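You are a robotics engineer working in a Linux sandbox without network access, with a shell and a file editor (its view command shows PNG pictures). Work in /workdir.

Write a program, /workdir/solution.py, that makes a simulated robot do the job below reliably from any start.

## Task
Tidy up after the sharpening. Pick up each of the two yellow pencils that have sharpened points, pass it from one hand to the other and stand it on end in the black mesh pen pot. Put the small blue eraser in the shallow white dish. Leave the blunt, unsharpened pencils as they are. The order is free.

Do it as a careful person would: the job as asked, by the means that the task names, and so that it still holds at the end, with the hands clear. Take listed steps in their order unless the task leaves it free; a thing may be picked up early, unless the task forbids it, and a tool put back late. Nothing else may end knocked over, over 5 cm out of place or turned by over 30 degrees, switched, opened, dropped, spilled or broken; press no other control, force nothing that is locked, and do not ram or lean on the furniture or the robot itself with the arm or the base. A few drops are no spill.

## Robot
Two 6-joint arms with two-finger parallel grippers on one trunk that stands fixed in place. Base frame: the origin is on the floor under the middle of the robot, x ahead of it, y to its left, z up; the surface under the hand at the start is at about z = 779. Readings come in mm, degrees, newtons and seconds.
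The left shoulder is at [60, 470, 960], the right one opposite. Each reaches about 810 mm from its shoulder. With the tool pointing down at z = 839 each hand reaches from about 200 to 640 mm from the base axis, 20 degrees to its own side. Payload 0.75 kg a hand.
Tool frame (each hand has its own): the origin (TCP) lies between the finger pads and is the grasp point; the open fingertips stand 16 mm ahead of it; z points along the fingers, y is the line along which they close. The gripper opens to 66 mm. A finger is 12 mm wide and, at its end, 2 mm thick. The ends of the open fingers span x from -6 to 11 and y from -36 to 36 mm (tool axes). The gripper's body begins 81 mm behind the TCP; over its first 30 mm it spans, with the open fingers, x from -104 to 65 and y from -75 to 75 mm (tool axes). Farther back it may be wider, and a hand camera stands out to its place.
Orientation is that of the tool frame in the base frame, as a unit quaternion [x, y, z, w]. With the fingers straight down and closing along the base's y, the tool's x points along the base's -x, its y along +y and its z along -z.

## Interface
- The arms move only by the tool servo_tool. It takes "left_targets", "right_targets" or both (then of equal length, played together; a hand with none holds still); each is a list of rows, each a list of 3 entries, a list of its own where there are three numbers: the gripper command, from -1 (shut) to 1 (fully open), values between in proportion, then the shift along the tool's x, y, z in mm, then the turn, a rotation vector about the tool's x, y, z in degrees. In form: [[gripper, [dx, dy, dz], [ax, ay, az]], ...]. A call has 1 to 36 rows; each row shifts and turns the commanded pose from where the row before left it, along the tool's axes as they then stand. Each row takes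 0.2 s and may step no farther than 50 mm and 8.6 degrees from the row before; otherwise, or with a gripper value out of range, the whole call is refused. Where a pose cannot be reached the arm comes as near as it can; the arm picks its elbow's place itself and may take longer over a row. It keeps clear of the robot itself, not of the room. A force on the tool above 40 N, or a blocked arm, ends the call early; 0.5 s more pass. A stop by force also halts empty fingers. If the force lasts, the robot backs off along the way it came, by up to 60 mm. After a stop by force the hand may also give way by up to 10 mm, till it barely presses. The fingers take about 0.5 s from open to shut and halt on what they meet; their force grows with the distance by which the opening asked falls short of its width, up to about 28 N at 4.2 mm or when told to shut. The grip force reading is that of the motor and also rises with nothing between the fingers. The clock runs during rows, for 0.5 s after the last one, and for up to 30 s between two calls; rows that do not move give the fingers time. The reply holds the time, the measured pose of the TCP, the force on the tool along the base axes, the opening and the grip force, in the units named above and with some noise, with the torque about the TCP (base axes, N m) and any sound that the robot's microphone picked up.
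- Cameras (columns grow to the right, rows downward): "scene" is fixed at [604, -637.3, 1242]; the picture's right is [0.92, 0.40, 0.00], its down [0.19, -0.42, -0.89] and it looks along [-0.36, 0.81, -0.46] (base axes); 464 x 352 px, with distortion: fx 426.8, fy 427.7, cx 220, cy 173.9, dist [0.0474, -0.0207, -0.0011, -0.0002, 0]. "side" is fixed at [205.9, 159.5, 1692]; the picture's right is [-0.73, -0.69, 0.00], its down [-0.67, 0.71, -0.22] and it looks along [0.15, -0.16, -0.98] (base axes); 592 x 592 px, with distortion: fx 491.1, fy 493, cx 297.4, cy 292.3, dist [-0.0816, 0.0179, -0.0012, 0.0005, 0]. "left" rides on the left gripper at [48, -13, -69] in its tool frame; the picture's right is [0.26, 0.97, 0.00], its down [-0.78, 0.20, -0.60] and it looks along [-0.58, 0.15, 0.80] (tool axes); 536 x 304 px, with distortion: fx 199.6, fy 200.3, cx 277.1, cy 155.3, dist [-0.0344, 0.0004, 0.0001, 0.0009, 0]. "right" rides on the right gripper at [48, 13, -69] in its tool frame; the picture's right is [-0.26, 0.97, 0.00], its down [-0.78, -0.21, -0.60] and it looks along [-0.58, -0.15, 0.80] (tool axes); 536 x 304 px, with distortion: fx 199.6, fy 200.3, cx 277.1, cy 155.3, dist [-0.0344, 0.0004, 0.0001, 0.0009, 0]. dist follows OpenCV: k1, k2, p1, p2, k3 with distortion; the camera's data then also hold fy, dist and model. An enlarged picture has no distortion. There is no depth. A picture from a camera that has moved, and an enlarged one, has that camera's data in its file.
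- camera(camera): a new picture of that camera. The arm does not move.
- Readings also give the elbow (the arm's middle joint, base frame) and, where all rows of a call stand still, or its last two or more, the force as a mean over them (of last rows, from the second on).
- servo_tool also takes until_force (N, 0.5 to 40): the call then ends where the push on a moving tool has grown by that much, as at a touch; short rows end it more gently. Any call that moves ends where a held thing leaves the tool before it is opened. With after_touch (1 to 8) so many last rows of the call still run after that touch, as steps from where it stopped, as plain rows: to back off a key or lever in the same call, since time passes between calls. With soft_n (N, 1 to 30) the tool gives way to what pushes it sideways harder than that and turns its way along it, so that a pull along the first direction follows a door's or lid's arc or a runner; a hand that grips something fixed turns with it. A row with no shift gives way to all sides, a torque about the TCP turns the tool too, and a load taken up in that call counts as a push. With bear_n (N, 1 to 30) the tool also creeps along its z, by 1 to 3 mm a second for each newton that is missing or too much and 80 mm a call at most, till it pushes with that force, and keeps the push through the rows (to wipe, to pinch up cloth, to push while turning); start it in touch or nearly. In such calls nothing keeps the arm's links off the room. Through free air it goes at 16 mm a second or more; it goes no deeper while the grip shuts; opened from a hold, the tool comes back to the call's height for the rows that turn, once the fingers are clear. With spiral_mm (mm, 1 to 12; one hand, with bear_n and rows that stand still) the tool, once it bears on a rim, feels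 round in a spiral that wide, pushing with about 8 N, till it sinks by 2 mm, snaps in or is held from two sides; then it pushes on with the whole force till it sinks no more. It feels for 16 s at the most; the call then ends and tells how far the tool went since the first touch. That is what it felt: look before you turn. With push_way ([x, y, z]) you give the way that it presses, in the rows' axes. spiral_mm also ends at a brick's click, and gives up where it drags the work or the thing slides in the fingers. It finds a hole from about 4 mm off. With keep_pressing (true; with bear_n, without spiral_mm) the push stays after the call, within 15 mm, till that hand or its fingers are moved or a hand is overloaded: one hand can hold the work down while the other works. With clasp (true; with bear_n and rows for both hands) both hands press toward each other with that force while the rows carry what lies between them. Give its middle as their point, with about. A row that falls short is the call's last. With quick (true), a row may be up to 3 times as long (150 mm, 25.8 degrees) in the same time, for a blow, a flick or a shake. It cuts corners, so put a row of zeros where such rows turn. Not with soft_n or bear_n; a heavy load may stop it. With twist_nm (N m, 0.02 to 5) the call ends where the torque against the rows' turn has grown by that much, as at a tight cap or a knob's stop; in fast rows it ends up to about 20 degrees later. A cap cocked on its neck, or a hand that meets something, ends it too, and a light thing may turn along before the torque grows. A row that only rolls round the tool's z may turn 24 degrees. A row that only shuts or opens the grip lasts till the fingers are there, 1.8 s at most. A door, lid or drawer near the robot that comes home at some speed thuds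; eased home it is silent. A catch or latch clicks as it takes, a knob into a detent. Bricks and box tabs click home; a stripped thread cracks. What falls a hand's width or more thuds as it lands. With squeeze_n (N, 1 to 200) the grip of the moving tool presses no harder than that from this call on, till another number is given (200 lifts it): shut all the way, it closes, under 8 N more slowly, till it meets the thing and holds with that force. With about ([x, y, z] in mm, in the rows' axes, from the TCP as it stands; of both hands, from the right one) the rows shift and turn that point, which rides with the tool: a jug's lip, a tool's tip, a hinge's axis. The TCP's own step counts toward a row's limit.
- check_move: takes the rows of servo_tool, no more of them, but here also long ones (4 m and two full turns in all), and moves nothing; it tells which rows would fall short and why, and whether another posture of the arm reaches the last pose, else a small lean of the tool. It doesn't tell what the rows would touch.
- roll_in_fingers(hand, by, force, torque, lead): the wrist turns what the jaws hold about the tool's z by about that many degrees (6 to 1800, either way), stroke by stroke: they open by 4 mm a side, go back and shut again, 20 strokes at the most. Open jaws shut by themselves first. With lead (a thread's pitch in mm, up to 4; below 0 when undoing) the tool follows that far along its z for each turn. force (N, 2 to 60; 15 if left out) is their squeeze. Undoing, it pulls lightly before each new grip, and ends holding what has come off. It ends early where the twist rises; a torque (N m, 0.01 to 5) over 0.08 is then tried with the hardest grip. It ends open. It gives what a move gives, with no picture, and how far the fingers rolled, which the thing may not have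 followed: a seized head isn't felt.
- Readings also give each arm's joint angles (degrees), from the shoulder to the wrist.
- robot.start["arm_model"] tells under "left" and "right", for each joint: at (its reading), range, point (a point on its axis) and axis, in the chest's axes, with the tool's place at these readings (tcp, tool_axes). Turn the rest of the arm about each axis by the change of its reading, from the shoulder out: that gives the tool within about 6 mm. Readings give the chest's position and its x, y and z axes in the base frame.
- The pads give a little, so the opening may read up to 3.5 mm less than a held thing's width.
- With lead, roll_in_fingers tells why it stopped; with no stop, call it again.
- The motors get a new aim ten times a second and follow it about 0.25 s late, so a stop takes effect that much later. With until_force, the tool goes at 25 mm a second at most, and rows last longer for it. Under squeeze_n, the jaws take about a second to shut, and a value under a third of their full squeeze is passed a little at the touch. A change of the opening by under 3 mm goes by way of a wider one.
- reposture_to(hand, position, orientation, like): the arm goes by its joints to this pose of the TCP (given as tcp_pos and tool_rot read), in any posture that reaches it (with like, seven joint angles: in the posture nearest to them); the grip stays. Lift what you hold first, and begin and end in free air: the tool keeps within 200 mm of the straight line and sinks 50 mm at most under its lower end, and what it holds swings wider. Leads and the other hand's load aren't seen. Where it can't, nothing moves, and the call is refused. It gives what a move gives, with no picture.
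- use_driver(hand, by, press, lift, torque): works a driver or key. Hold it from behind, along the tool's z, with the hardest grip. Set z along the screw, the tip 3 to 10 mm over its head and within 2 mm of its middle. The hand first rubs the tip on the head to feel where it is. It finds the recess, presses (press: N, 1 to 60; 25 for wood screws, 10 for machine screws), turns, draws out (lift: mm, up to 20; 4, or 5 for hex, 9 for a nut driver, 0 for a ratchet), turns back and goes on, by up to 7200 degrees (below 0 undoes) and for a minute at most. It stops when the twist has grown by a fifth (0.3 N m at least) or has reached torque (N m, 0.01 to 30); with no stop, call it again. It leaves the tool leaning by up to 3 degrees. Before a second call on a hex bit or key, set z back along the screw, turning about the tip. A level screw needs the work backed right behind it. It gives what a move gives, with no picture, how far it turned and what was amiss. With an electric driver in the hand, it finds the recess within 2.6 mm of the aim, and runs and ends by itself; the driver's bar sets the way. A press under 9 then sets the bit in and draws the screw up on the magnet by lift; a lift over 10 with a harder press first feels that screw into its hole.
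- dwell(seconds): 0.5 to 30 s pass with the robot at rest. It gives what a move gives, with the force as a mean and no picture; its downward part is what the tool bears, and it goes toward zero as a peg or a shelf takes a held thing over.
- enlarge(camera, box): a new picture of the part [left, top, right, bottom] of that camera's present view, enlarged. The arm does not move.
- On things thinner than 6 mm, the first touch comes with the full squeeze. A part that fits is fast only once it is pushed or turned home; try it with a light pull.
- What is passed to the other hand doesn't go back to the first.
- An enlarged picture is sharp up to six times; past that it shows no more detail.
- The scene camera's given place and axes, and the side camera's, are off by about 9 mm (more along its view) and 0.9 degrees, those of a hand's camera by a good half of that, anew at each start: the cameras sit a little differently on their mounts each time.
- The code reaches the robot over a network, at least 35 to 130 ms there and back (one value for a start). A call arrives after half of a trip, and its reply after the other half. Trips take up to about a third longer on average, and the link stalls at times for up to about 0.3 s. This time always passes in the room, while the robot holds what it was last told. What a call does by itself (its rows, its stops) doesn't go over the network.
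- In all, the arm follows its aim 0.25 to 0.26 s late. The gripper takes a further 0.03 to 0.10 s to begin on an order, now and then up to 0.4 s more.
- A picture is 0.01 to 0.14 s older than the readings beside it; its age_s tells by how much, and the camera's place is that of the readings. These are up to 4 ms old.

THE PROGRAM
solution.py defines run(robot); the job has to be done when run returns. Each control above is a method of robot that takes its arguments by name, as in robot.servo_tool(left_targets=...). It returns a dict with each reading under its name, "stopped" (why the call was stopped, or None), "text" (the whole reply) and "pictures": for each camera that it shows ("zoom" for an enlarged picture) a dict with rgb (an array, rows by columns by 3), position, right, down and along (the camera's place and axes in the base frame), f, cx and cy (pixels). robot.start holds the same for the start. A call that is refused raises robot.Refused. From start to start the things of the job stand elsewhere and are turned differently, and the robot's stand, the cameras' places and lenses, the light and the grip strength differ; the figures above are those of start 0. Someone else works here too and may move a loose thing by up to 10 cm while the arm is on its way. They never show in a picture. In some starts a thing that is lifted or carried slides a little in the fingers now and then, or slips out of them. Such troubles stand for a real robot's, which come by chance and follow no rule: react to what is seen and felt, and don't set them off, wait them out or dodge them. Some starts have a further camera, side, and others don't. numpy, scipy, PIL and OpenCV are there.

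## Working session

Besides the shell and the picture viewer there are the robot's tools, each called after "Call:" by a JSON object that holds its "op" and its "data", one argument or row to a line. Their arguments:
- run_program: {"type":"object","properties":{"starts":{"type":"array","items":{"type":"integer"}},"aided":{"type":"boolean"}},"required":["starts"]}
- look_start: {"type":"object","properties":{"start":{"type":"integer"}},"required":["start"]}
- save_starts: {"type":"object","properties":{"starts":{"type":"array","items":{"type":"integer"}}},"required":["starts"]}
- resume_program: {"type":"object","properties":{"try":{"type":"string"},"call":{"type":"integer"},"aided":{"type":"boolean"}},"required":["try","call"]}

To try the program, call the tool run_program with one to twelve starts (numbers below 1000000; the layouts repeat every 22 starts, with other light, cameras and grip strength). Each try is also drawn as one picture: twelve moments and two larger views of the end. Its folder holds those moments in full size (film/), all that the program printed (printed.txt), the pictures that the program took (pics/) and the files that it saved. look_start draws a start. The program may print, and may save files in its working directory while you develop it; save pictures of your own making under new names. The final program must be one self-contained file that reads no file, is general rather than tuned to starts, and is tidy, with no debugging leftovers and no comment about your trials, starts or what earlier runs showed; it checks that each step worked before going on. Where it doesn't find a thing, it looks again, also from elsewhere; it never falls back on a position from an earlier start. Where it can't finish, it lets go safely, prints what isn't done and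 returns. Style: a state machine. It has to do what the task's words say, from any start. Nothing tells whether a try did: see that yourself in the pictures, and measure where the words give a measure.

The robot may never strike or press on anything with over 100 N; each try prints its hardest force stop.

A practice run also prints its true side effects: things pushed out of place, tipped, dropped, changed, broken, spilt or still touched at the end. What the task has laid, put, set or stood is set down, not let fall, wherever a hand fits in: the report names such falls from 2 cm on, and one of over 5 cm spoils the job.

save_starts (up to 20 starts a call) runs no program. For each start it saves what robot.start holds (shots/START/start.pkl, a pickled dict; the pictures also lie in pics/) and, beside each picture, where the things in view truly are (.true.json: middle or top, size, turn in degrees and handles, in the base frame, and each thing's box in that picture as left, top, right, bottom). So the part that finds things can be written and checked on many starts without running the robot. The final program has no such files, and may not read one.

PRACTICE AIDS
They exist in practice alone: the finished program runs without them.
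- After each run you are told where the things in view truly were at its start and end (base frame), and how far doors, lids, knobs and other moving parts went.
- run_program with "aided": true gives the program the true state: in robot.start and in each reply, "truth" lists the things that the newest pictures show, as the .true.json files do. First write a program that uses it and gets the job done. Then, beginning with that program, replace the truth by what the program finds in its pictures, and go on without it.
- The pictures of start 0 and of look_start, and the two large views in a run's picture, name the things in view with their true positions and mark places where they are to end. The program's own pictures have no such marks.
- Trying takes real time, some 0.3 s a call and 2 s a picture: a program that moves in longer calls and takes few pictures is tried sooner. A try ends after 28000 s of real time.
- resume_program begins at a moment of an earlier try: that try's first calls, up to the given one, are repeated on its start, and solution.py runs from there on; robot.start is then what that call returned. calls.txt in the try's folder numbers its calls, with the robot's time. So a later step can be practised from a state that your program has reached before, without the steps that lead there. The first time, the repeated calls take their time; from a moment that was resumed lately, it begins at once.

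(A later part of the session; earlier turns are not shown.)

Call:
{"op": "run_program", "data": {
  "starts": [1,2,6,13]
}}

```text
start 1: the program ran to its end; ended at 119 s after 105 calls; force stops 0; side effects: tray pencil is still touched; picture: runs/010_start1/film.png
truly, at the start (base frame, mm): sharpened pencil middle [510.0, -30.0, 789.0], turned 180.0 degrees; pen pot top [641.0, 85.0, 764.0], turned -130.0 degrees; sharpened pencil middle [509.0, -105.0, 789.0], turned -174.0 degrees; small block eraser middle [495.0, -246.0, 789.0], turned 109.0 degrees; eraser dish middle [371.0, 191.0, 770.0], turned -10.0 degrees; steel ruler middle [353.0, -121.0, 780.0], turned -90.0 degrees; small block eraser middle [349.0, 180.0, 768.0], turned 2.0 degrees; small block eraser middle [354.0, 209.0, 768.0], turned -16.0 degrees; small block eraser middle [388.0, 173.0, 768.0], turned -7.0 degrees; electric pencil sharpener middle [373.0, 341.0, 840.0], turned -96.0 degrees; shavings bin middle [360.0, 353.0, 859.0], turned -96.0 degrees; small barrel plug middle [364.0, 287.0, 781.0], turned -6.0 degrees; sticky note middle [550.0, -152.0, 785.0], turned -84.0 degrees; square work board middle [562.0, -151.0, 782.0], turned -89.0 degrees; extension cord middle [434.0, 331.0, 710.0]; pen pot middle [641.0, 85.0, 809.0], turned -130.0 degrees
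truly, at the end (base frame, mm): sharpened pencil middle [429.0, -55.0, 1003.0], turned -41.0 degrees; pen pot top [641.0, 85.0, 764.0], turned -130.0 degrees; sharpened pencil middle [510.0, -104.0, 789.0], turned -174.0 degrees; small block eraser middle [495.0, -245.0, 789.0], turned 109.0 degrees; eraser dish middle [371.0, 191.0, 770.0], turned -10.0 degrees; steel ruler middle [353.0, -121.0, 780.0], turned -90.0 degrees; sticky note middle [551.0, -151.0, 785.0], turned -84.0 degrees; square work board middle [562.0, -150.0, 782.0], turned -89.0 degrees; small block eraser middle [388.0, 173.0, 768.0], turned -7.0 degrees; pen pot middle [641.0, 85.0, 809.0], turned -130.0 degrees; small block eraser middle [349.0, 180.0, 768.0], turned 2.0 degrees; small block eraser middle [354.0, 209.0, 768.0], turned -16.0 degrees; unsharpened pencil middle [792.0, -93.0, 820.0], turned -172.0 degrees; small barrel plug middle [364.0, 287.0, 781.0], turned -6.0 degrees; unsharpened pencil middle [797.0, -124.0, 820.0], turned -172.0 degrees; pencil tray middle [790.0, -103.0, 802.0], turned -89.0 degrees

start 2: the program ran to its end; ended at 117 s after 106 calls; force stops 0; side effects: tray pencil is still touched; picture: runs/010_start2/film.png
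truly, at the start (base frame, mm): sharpened pencil middle [510.0, -30.0, 789.0], turned 180.0 degrees; pen pot top [496.0, 141.0, 764.0], turned 162.0 degrees; sharpened pencil middle [509.0, -105.0, 789.0], turned -174.0 degrees; small block eraser middle [526.0, -203.0, 789.0], turned 133.0 degrees; eraser dish middle [341.0, 180.0, 770.0], turned 13.0 degrees; electric pencil sharpener middle [373.0, 341.0, 840.0], turned -96.0 degrees; small block eraser middle [364.0, 170.0, 768.0], turned 16.0 degrees; small barrel plug middle [364.0, 287.0, 781.0], turned -6.0 degrees; small block eraser middle [318.0, 190.0, 768.0], turned 7.0 degrees; small block eraser middle [325.0, 161.0, 768.0], turned 25.0 degrees; pen pot middle [496.0, 141.0, 809.0], turned 162.0 degrees; extension cord middle [434.0, 331.0, 710.0]; steel ruler middle [353.0, -121.0, 780.0], turned -90.0 degrees; sharpener lead middle [448.0, 422.0, 771.0]; sticky note middle [550.0, -152.0, 785.0], turned -84.0 degrees; square work board middle [561.0, -151.0, 782.0], turned -89.0 degrees
truly, at the end (base frame, mm): sharpened pencil middle [449.0, -83.0, 1018.0], turned 60.0 degrees; pen pot top [496.0, 141.0, 764.0], turned 162.0 degrees; sharpened pencil middle [509.0, -105.0, 789.0], turned -174.0 degrees; small block eraser middle [526.0, -203.0, 789.0], turned 133.0 degrees; eraser dish middle [341.0, 180.0, 770.0], turned 13.0 degrees; steel ruler middle [353.0, -121.0, 780.0], turned -90.0 degrees; sticky note middle [550.0, -152.0, 785.0], turned -84.0 degrees; square work board middle [562.0, -151.0, 782.0], turned -89.0 degrees; pen pot middle [496.0, 141.0, 809.0], turned 162.0 degrees; small block eraser middle [364.0, 170.0, 768.0], turned 16.0 degrees; small block eraser middle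 [325.0, 161.0, 768.0], turned 25.0 degrees; small block eraser middle [318.0, 190.0, 768.0], turned 7.0 degrees; unsharpened pencil middle [792.0, -93.0, 820.0], turned -171.0 degrees; unsharpened pencil middle [797.0, -124.0, 820.0], turned -171.0 degrees; pencil tray middle [789.0, -104.0, 802.0], turned -89.0 degrees; small barrel plug middle [364.0, 287.0, 781.0], turned -6.0 degrees

start 6: the program ran to its end; ended at 351 s after 240 calls; force stops 0; side effects: none; picture: runs/010_start6/film.png
truly, at the start (base frame, mm): sharpened pencil middle [460.0, -80.0, 789.0], turned 180.0 degrees; pen pot top [478.0, 22.0, 764.0], turned -23.0 degrees; sharpened pencil middle [459.0, -155.0, 789.0], turned -174.0 degrees; small block eraser middle [461.0, -283.0, 789.0], turned 15.0 degrees; eraser dish middle [320.0, 92.0, 770.0], turned -95.0 degrees; small block eraser middle [336.0, 111.0, 768.0], turned -101.0 degrees; small block eraser middle [307.0, 113.0, 768.0], turned -83.0 degrees; small block eraser middle [304.0, 73.0, 768.0], turned -92.0 degrees; electric pencil sharpener middle [323.0, 291.0, 840.0], turned -96.0 degrees; pen pot middle [478.0, 22.0, 809.0], turned -23.0 degrees; small barrel plug middle [314.0, 237.0, 781.0], turned -6.0 degrees; sticky note middle [500.0, -202.0, 785.0], turned -84.0 degrees; square work board middle [511.0, -201.0, 782.0], turned -89.0 degrees; steel ruler middle [303.0, -171.0, 780.0], turned -90.0 degrees; extension cord middle [384.0, 281.0, 710.0]; sharpener lead middle [398.0, 372.0, 771.0]
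truly, at the end (base frame, mm): sharpened pencil middle [461.0, -81.0, 789.0], turned 180.0 degrees; pen pot top [478.0, 22.0, 764.0], turned -23.0 degrees; sharpened pencil middle [459.0, -155.0, 789.0], turned -174.0 degrees; small block eraser middle [325.0, 70.0, 768.0], turned -89.0 degrees; eraser dish middle [319.0, 90.0, 770.0], turned -96.0 degrees; electric pencil sharpener middle [323.0, 291.0, 840.0], turned -96.0 degrees; small barrel plug middle [314.0, 237.0, 781.0], turned -6.0 degrees; steel ruler middle [303.0, -171.0, 780.0], turned -90.0 degrees; small block eraser middle [307.0, 112.0, 768.0], turned -84.0 degrees; small block eraser middle [335.0, 109.0, 768.0], turned -102.0 degrees; small block eraser middle [292.0, 75.0, 773.0], turned -96.0 degrees; sharpener lead middle [398.0, 372.0, 771.0]; extension cord middle [384.0, 281.0, 710.0]; sticky note middle [500.0, -202.0, 785.0], turned -84.0 degrees; square work board middle [512.0, -201.0, 782.0], turned -89.0 degrees; pen pot middle [478.0, 22.0, 809.0], turned -23.0 degrees
PASS_PENCIL: the pencil's width is not clear
PASS_PENCIL: the pencil's width is not clear
PASS_PENCIL: the pencil's width is not clear
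PASS_PENCIL: the pencil's width is not clear
PASS_PENCIL: the pencil's width is not clear
PASS_PENCIL: the pencil's width is not clear
PASS_PENCIL: the pencil's width is not clear
PASS_PENCIL: the pencil's width is not clear
PASS_PENCIL: the pencil's width is not clear
PASS_PENCIL: the pencil's width is not clear
Not done: 2 of the sharpened pencils not seen standing in the pot.

start 13: the program ran to its end; ended at 125 s after 115 calls; force stops 0; side effects: tray pencil is still touched; picture: runs/010_start13/film.png
truly, at the start (base frame, mm): sharpened pencil middle [510.0, -30.0, 789.0], turned -180.0 degrees; pen pot top [602.0, 173.0, 764.0], turned 25.0 degrees; sharpened pencil middle [509.0, -105.0, 789.0], turned -174.0 degrees; small block eraser middle [568.0, -191.0, 789.0], turned 180.0 degrees; eraser dish middle [363.0, 142.0, 770.0], turned 45.0 degrees; steel ruler middle [353.0, -121.0, 780.0], turned -90.0 degrees; small block eraser middle [359.0, 118.0, 768.0], turned 57.0 degrees; small block eraser middle [339.0, 138.0, 768.0], turned 39.0 degrees; small block eraser middle [387.0, 146.0, 768.0], turned 48.0 degrees; small barrel plug middle [364.0, 287.0, 781.0], turned -6.0 degrees; electric pencil sharpener middle [373.0, 341.0, 840.0], turned -96.0 degrees; shavings bin middle [360.0, 353.0, 859.0], turned -96.0 degrees; sticky note middle [550.0, -152.0, 785.0], turned -84.0 degrees; square work board middle [562.0, -151.0, 782.0], turned -89.0 degrees; pen pot middle [602.0, 173.0, 809.0], turned 25.0 degrees; extension cord middle [434.0, 331.0, 710.0]
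truly, at the end (base frame, mm): sharpened pencil middle [439.0, -57.0, 1023.0], turned 34.0 degrees; pen pot top [602.0, 173.0, 764.0], turned 25.0 degrees; sharpened pencil middle [509.0, -105.0, 789.0], turned -174.0 degrees; small block eraser middle [568.0, -191.0, 789.0], turned 180.0 degrees; eraser dish middle [363.0, 142.0, 770.0], turned 45.0 degrees; steel ruler middle [353.0, -121.0, 780.0], turned -90.0 degrees; sticky note middle [550.0, -152.0, 785.0], turned -84.0 degrees; square work board middle [562.0, -151.0, 782.0], turned -89.0 degrees; small block eraser middle [359.0, 118.0, 768.0], turned 57.0 degrees; small block eraser middle [387.0, 146.0, 768.0], turned 48.0 degrees; small block eraser middle [339.0, 138.0, 768.0], turned 39.0 degrees; pen pot middle [602.0, 173.0, 809.0], turned 25.0 degrees; unsharpened pencil middle [792.0, -93.0, 820.0], turned -171.0 degrees; unsharpened pencil middle [797.0, -124.0, 820.0], turned -171.0 degrees; unsharpened pencil middle [798.0, -155.0, 820.0], turned -171.0 degrees; pencil tray middle [790.0, -103.0, 802.0], turned -89.0 degrees
```

```bash
cd /workdir && ls && wc -l base.py vision.py task.py && grep "SCAN\|taking\|touch\|straddle\|grasp" runs/010_start{1,2,13}/notes.txt | cut -c1-220 | head -120
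```

```text
__pycache__
base.py
build.py
dev.py
exp.py
head.txt
hooks.txt
lagan.py
mont.py
o1.txt
o2.txt
old
ov.py
pics
runs
shots
show.py
solution.py
start0
sv.py
sv2.py
t1.py
t10.py
t11.py
t12.py
t13.py
t2.py
t3.py
t4.py
t5.py
t6.py
t7.py
t8.py
t9.py
task.py
td.py
v
vision.py
x_depth.txt
  218 base.py
  383 vision.py
  733 task.py
 1334 total
runs/010_start1/notes.txt:[c28 v10 39s] touch [-2.8 -2.9 -3.9 -2.9 -0.2  0.1] 10.8
runs/010_start1/notes.txt:[c30 v11 40s] straddle [472.48 -27.89 792.25] [ 1.55  0.76 -0.4 ]
runs/010_start1/notes.txt:[c31 v11 42s] grasp right 6.6 [-41.28   0.23  23.87] [-0.96 -0.01  0.27]
runs/010_start1/notes.txt:[c40 v15 59s] taking [-2.44 -0.75 36.18] [-0.96 -0.   -0.28] [ 10.87   9.77 101.7 ]
runs/010_start1/notes.txt:[c43 v17 61s] taking [-1.37 -1.63 -1.7 ] [-0.96 -0.02 -0.27] [ 10.72  10.39 101.96]
runs/010_start1/notes.txt:[c49 v19 68s] SCAN 24.0 kin [-1.18 -1.44 24.1 ] seen [-0.73 -1.96 24.31] gap 0.0 6.6
runs/010_start1/notes.txt:[c54 v21 73s] SCAN 20.5 kin [-0.16 -1.24 20.18] seen [-0.1  -1.53 20.95] gap 0.0 6.6
runs/010_start1/notes.txt:[c59 v23 78s] SCAN 17.0 kin [-1.32 -0.81 17.03] seen [ 5.34 -0.57 18.26] gap 0.3 6.6
runs/010_start1/notes.txt:[c64 v25 82s] SCAN 13.5 kin [ 0.04 -0.12 13.48] seen [ 0.06  1.3  12.71] gap 6.3 6.6
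runs/010_start1/notes.txt:[c69 v27 87s] SCAN 10.0 kin [-0.89 -0.83  9.62] seen [-2.39 -2.45  9.37] gap 6.5 6.6
runs/010_start1/notes.txt:[c74 v29 92s] SCAN 6.5 kin [-0.92 -0.13  6.17] seen [-2.83  0.55  4.94] gap 6.6 6.6
runs/010_start1/notes.txt:[c79 v31 96s] SCAN 3.0 kin [-0.72 -0.89  2.81] seen [-3.71 -2.56  1.53] gap 5.9 6.6
runs/010_start1/notes.txt:[c85 v33 101s] SCAN -0.5 kin [ 0.49 -1.07 -1.17] seen [nan nan nan] gap 4.1 6.6
runs/010_start1/notes.txt:[c90 v35 106s] SCAN -4.0 kin [-1.61 -0.76 -4.13] seen [nan nan nan] gap 3.5 6.6
runs/010_start1/notes.txt:[c95 v37 110s] SCAN -7.5 kin [-1.89 -0.66 -7.17] seen [nan nan nan] gap 2.7 6.6
runs/010_start1/notes.txt:[c100 v39 115s] SCAN -11.0 kin [ -0.32  -0.89 -11.59] seen [nan nan nan] gap 2.3 6.6
runs/010_start1/notes.txt:[c105 v41 119s] SCAN -14.5 kin [ -0.3   -0.93 -14.84] seen [nan nan nan] gap 1.2 6.6
runs/010_start2/notes.txt:[c26 v10 36s] touch [-0.4 -5.1 -2.  -4.  -0.2  0.1] 10.5
runs/010_start2/notes.txt:[c28 v11 37s] straddle [473.78 -27.89 792.13] [ 3.02  0.22 -0.22]
runs/010_start2/notes.txt:[c29 v11 39s] grasp right 6.9 [-39.16  -0.09  23.61] [-0.96 -0.    0.27]
runs/010_start2/notes.txt:[c37 v15 55s] taking [-3.99  6.84 38.58] [-0.96  0.01 -0.28] [ 21.02 -23.1  108.34]
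runs/010_start2/notes.txt:[c40 v17 57s] taking [-1.98 -1.58  2.59] [-0.96 -0.03 -0.27] [ 22.81 -24.69 106.87]
runs/010_start2/notes.txt:[c47 v19 65s] SCAN 24.0 kin [-1.65 -2.23 23.41] seen [-2.5  -2.92 22.12] gap 0.0 6.0
runs/010_start2/notes.txt:[c52 v21 69s] SCAN 20.5 kin [-2.72 -1.75 20.14] seen [-4.16 -1.62 19.72] gap 0.1 6.0
runs/010_start2/notes.txt:[c57 v23 74s] SCAN 17.0 kin [-1.24 -1.47 15.69] seen [-3.7  -2.04 15.09] gap 0.0 6.0
runs/010_start2/notes.txt:[c62 v25 78s] SCAN 13.5 kin [-2.2  -0.86 13.37] seen [-5.59 -0.01 13.88] gap 0.1 6.0
runs/010_start2/notes.txt:[c67 v27 82s] SCAN 10.0 kin [-1.69 -1.35  9.15] seen [-5.8  -0.85 10.49] gap 6.9 6.0
runs/010_start2/notes.txt:[c72 v29 87s] SCAN 6.5 kin [-1.4  -1.26  5.82] seen [-5.53 -1.48  7.17] gap 6.7 6.0
runs/010_start2/notes.txt:[c78 v31 92s] SCAN 3.0 kin [-2.39 -0.56  1.81] seen [-7.21 -0.96  2.4 ] gap 6.2 6.0
runs/010_start2/notes.txt:[c83 v33 96s] SCAN -0.5 kin [-2.09 -1.03 -1.37] seen [-8.27 -1.69 -0.72] gap 5.7 6.0
runs/010_start2/notes.txt:[c88 v35 101s] SCAN -4.0 kin [-1.14 -1.34 -4.3 ] seen [-7.16  0.02 -4.15] gap 4.7 6.0
runs/010_start2/notes.txt:[c94 v37 106s] SCAN -7.5 kin [-0.38 -2.43 -8.29] seen [ -4.44  -4.02 -10.65] gap 3.5 6.0
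runs/010_start2/notes.txt:[c99 v39 110s] SCAN -11.0 kin [ -1.98  -0.8  -10.94] seen [nan nan nan] gap 3.0 6.0
runs/010_start2/notes.txt:[c106 v41 117s] SCAN -14.5 kin [ -0.85  -0.6  -13.84] seen [nan nan nan] gap 2.4 6.0
runs/010_start13/notes.txt:[c29 v11 40s] touch [-1.6 -3.7 -1.8 -2.8 -1.1 -0.1] 10.1
runs/010_start13/notes.txt:[c31 v12 41s] straddle [476.11 -20.23 795.  ] [ 9.38  0.45 -0.01]
runs/010_start13/notes.txt:[c32 v12 43s] grasp right 6.7 [-30.88   0.18  25.87] [-0.92 -0.    0.38]
runs/010_start13/notes.txt:[c40 v16 59s] taking [-16.93 -15.29  24.54] [-0.96  0.03 -0.29] [47.97 27.21 82.68]
runs/010_start13/notes.txt:[c43 v18 61s] taking [ -1.71 -15.15  -2.35] [-0.96  0.   -0.28] [37.06 18.76 85.69]
runs/010_start13/notes.txt:[c46 v20 63s] taking [1.17 0.87 1.25] [-0.96 -0.02 -0.27] [38.65 15.73 84.33]
runs/010_start13/notes.txt:[c53 v22 70s] SCAN 24.0 kin [-0.04  0.68 22.47] seen [ 0.1   0.35 21.26] gap 0.1 6.7
runs/010_start13/notes.txt:[c58 v24 75s] SCAN 20.5 kin [-1.78  0.52 20.06] seen [-2.94  0.19 21.08] gap 0.0 6.7
runs/010_start13/notes.txt:[c63 v26 79s] SCAN 17.0 kin [-1.62  0.83 16.5 ] seen [-4.47  0.15 18.34] gap 0.2 6.7
runs/010_start13/notes.txt:[c69 v28 84s] SCAN 13.5 kin [-1.65 -1.94 12.59] seen [-3.66 -2.12  9.71] gap 6.7 6.7
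runs/010_start13/notes.txt:[c74 v30 88s] SCAN 10.0 kin [-1.93  0.64  8.51] seen [-4.03 -1.85  6.07] gap 6.6 6.7
runs/010_start13/notes.txt:[c79 v32 92s] SCAN 6.5 kin [-1.51 -0.01  5.43] seen [-4.11  0.12  1.96] gap 6.4 6.7
runs/010_start13/notes.txt:[c86 v34 99s] SCAN 3.0 kin [-0.75 -0.66  1.53] seen [-3.96 -0.32 -2.5 ] gap 4.3 6.7
runs/010_start13/notes.txt:[c92 v36 105s] SCAN -0.5 kin [-1.62 -0.54 -1.82] seen [nan nan nan] gap 4.0 6.7
runs/010_start13/notes.txt:[c98 v38 110s] SCAN -4.0 kin [-0.62  0.1  -4.93] seen [nan nan nan] gap 3.0 6.7
runs/010_start13/notes.txt:[c104 v40 116s] SCAN -7.5 kin [-0.36 -0.3  -9.58] seen [nan nan nan] gap 1.9 6.7
runs/010_start13/notes.txt:[c109 v42 120s] SCAN -11.0 kin [ -1.18  -1.34 -12.06] seen [nan nan nan] gap 1.5 6.7
runs/010_start13/notes.txt:[c115 v44 125s] SCAN -14.5 kin [ -0.78  -0.6  -15.75] seen [nan nan nan] gap 0.7 6.7
```

```bash
cd /workdir && cat base.py
```

```text
import itertools
import numpy as np
from scipy.spatial.transform import Rotation

UP = np.array([0.0, 0.0, 1.0])
FINGERS_DOWN = np.diag([-1.0, 1.0, -1.0])
FULL_GAP = 66.0
TIP = 16.0


class Trouble(Exception):
    """A step did not work out."""


def unit(v):
    return np.asarray(v, float) / np.linalg.norm(v)


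def turn(rotvec_deg):
    return Rotation.from_rotvec(np.radians(rotvec_deg)).as_matrix()


def turn_of(matrix):
    return np.degrees(Rotation.from_matrix(matrix).as_rotvec())


def heading(v):
    return float(np.degrees(np.arctan2(v[1], v[0])))


def level(deg):
    return np.array([np.cos(np.radians(deg)), np.sin(np.radians(deg)), 0.0])


def wrap(deg, period=360.0):
    return (deg + period / 2) % period - period / 2


def attitude(yaw, tilt=0.0, roll=0.0):
    """Tool axes with the fingers swung from straight down by tilt towards the heading yaw."""
    return turn([0, 0, yaw]) @ turn([0, -tilt, 0]) @ FINGERS_DOWN @ turn([0, 0, roll])


class Chain:
    """Kinematics of one arm (waist, shoulder, elbow, spherical wrist), from the robot's own model."""

    USED = [0, 1, 3, 4, 5, 6]

    def __init__(self, start, side):
        model = start["arm_model"][side]
        home = np.array(model["at"], float)[self.USED]
        points = np.array(model["point"], float)[self.USED] + start["chest position"]
        axes = np.array(model["axis"], float)[self.USED]
        tool = np.array(model["tool_axes"], float)
        self.limits = np.array(model["range"], float)[self.USED]
        self.shoulder = points[1]
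        upper, fore = points[2] - points[1], points[4] - points[2]
        self.upper, self.fore = np.linalg.norm(upper), np.linalg.norm(fore)
        self.hand = np.linalg.norm(model["tcp"] + np.array(start["chest position"]) - points[4])
        yaw = heading(upper + fore)
        across = np.cross(UP, level(yaw))
        self.sign = np.sign([axes[0, 2], axes[1] @ across, axes[2] @ across, axes[3] @ fore, axes[4] @ across, axes[5] @ tool[2]])
        dips = [np.degrees(np.arctan2(-v[2], v @ level(yaw))) for v in (upper, fore)]
        self.zero = np.array([yaw, dips[0], dips[1] - dips[0], 0, 0, 0]) - np.r_[(self.sign * home)[:3], 0, 0, 0]
        self.mount = attitude(0, 90)

    def pose(self, q):
        yaw, dip, bend, *wrist = self.zero + self.sign * q
        upper, fore = (turn([0, 0, yaw]) @ turn([0, d, 0]) for d in (dip, dip + bend))
        rot = fore @ Rotation.from_euler("XYX", wrist, degrees=True).as_matrix() @ self.mount
        return self.shoulder + self.upper * upper[:, 0] + self.fore * fore[:, 0] + self.hand * rot[:, 2], rot

    def solve(self, pos, rot, margin=8.0):
        """Joint angles for a tool pose, elbow up and forearm unflipped, or None."""
        wrist = pos - self.hand * rot[:, 2] - self.shoulder
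        far = np.linalg.norm(wrist)
        if not 120 < far < self.upper + self.fore - margin:
            return None
        at_shoulder, at_wrist = (np.degrees(np.arccos((a * a + far * far - b * b) / (2 * a * far)))
                                 for a, b in ((self.upper, self.fore), (self.fore, self.upper)))
        yaw, dip, bend = heading(wrist), -np.degrees(np.arcsin(wrist[2] / far)) - at_shoulder, at_shoulder + at_wrist
        rest = (turn([0, 0, yaw]) @ turn([0, dip + bend, 0])).T @ rot @ self.mount.T
        twist = 0.0 if abs(rest[1, 0]) < 0.008 else wrap(np.degrees(np.arctan2(rest[1, 0], -rest[2, 0])), 180)
        rest = turn([-twist, 0, 0]) @ rest
        pitch, roll = np.degrees([np.arctan2(-rest[2, 0], rest[0, 0]), np.arctan2(-rest[1, 2], rest[1, 1])])
        q = (np.array([yaw, dip, bend, twist, pitch, roll]) - self.zero) * self.sign
        return q if np.all(q > self.limits[:, 0] + 3) and np.all(q < self.limits[:, 1] - 3) else None


class Arm:
    """One arm. It leads each joint by the lag that the joint's friction has shown."""

    LAG = np.array([[-0.15, -1.9, -0.6, -0.2, -0.3, -0.3], [0.15, 0.6, 0.4, 0.2, 0.3, 0.3]])

    def __init__(self, robot, side):
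        self.robot, self.side = robot, side
        self.chain = Chain(robot.start, side)
        self.read(robot.start)
        self.lag = self.LAG.copy()
        self.grip = 1.0
        self.resync()

    def read(self, reply):
        self.pos = np.array(reply[self.side + "_tcp_pos"], float)
        self.rot = Rotation.from_quat(reply[self.side + "_tool_rot"]).as_matrix()
        self.q = np.array(reply[self.side + "_joint angles"], float)[Chain.USED]
        finer = self.chain.solve(self.pos, self.rot, 0.0)
        if finer is not None and np.abs(finer - self.q).max() < 3:
            self.q = finer
        self.gap = float(reply[self.side + "_finger_gap"])
        self.force = np.array(reply[self.side + "_wrist_force"], float)
        self.last = reply

    def resync(self):
        self.aim, self.lead = self.q.copy(), np.zeros(6)

    def facing(self, pos, tilt=0.0, roll=0.0):
        """Tool axes with the fingers in the arm's own upright plane through pos."""
        return attitude(heading(pos - self.chain.shoulder), tilt, roll)

    def aligned(self, point, way, own_point, own_way):
        """The pose in the arm's own plane that puts a held line, given in the tool's axes, on a line in the room."""
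        skew = np.arctan(own_way[1] / own_way[0])
        radius, pos = own_way[0] / np.cos(skew), point
        for _ in range(4):
            want = turn([0, 0, -heading(pos - self.chain.shoulder)]) @ way
            spin = np.arcsin(np.clip(want[1] / radius, -1, 1))
            tilt = wrap(180 + np.degrees(np.arctan2(radius * np.cos(spin), own_way[2]) - np.arctan2(want[0], want[2])))
            pos = point - self.facing(pos, tilt, np.degrees(spin - skew)) @ own_point
        return pos, self.facing(pos, tilt, np.degrees(spin - skew))

    def reaches(self, pos, rot, margin=8.0):
        return self.chain.solve(np.asarray(pos, float), rot, margin) is not None

    def joints_for(self, pos, rot):
        q = self.chain.solve(pos, rot, 3.0)
        if q is None:
            raise Trouble(f"the {self.side} hand cannot reach {np.round(pos)}")
        return q

    def move(self, pos, rot=None, speed=170.0, straight=False, within=None):
        """Go to a pose, easing in and out; with within, correct until the tool is that near."""
        here, now = self.chain.pose(self.aim)
        rot = now if rot is None else rot
        goal, swing = self.joints_for(pos, rot), turn_of(now.T @ rot)
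        length = max(np.linalg.norm(pos - here), 4.5 * np.abs(goal - self.aim).max())
        count = int(np.ceil(max(7.5 * length / speed, np.sqrt(length / 3), 1)))
        path = []
        for share in (1 - np.cos(np.pi * np.arange(1, count) / count)) / 2:
            q = self.chain.solve(here + (pos - here) * share, now @ turn(swing * share), 1.0) if straight else None
            path.append(self.aim + (goal - self.aim) * share if q is None else q)
        for attempt in range(4):
            before = self.q
            self.follow([goal] if attempt else path + [goal], self.q if attempt else self.aim)
            self.learn_lag(before)
            if np.linalg.norm(self.pos - pos) < (within or 25.0):
                break
        if np.linalg.norm(self.pos - pos) > 25:
            raise Trouble(f"the {self.side} hand stayed behind")

    def load(self, q):
        """Factors on the lags: the shoulder's, when it lifts, grows with the reach."""
        factors = np.ones((2, 6))
        factors[0, 1] = np.clip((np.linalg.norm((self.chain.pose(q)[0] - self.chain.shoulder)[:2]) - 150) / 450, 0.3, 1.3)
        return factors

    def follow(self, path, last, slack=False):
        """Run through joint angles. Each joint is led the way it goes from last on, or with slack neither way."""
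        rows, (pos, rot) = [], self.chain.pose(self.aim + self.lead)
        for q in path:
            lags = self.lag * self.load(q)
            self.lead = lags.mean(0) if slack else np.clip(self.lead + 12 * (q - last), *lags)
            self.aim = last = q
            to_pos, to_rot = self.chain.pose(q + self.lead)
            swing = turn_of(rot.T @ to_rot)
            parts = int(max(np.linalg.norm(to_pos - pos) // 48, np.linalg.norm(swing) // 8.3)) + 1
            for k in range(parts):
                shift = (rot @ turn(swing * k / parts)).T @ (to_pos - pos) / parts
                rows.append([self.grip, shift.tolist(), (swing / parts).tolist()])
            pos, rot = to_pos, to_rot
        self.send(rows + self.rest(2))

    def learn_lag(self, before):
        load = self.load(self.aim)
        shown = (self.aim + self.lead - self.q) / load
        for j, (k, way) in itertools.product((0, 1, 2, 4), enumerate((-1, 1))):
            slid = way * (self.q[j] - before[j]) > 0.3 and way * (shown[k, j] - self.lag[1 - k, j]) > 0
            if np.isclose(self.lead[j], self.lag[k, j] * load[k, j]) and (slid or way * (shown[k, j] - self.lag[k, j]) > 0):
                self.lag[k, j] += 0.7 * (np.clip(shown[k, j], *sorted([0.0, 2.5 * self.LAG[k, j]])) - self.lag[k, j])

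    def touch_down(self, depth, step=3.0):
        """Sink in short steps until the hand no longer follows, then take the weight off. Tells whether it touched."""
        pos, rot = self.chain.pose(self.aim)
        heights = []
        for sunk in np.arange(step, depth + step, step):
            self.follow([self.joints_for(pos - sunk * UP, rot)], self.aim)
            heights.append(self.pos[2])
            if len(heights) > 3 and heights[-3] - heights[-1] < 0.4 * step:
                note('touch', np.diff(heights), self.force[2]) #dev
                self.follow([self.q], self.q, slack=True)
                return True
        note('no touch', np.diff(heights), self.force[2]) #dev
        return False

    def rest(self, count):
        return [[self.grip, [0, 0, 0], [0, 0, 0]]] * count

    def send(self, rows, **options):
        for first in range(0, len(rows), 36):
            reply = self.robot.servo_tool(**{self.side + "_targets": rows[first:first + 36]}, **options)
            self.read(reply)
            if reply["stopped"]:
                self.resync()
                raise Trouble(f"the {self.side} arm was stopped: {reply['stopped']}")

    def open_to(self, gap):
        self.grip = float(np.clip(2 * gap / FULL_GAP - 1, -1, 1))
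        self.send(self.rest(2))
```

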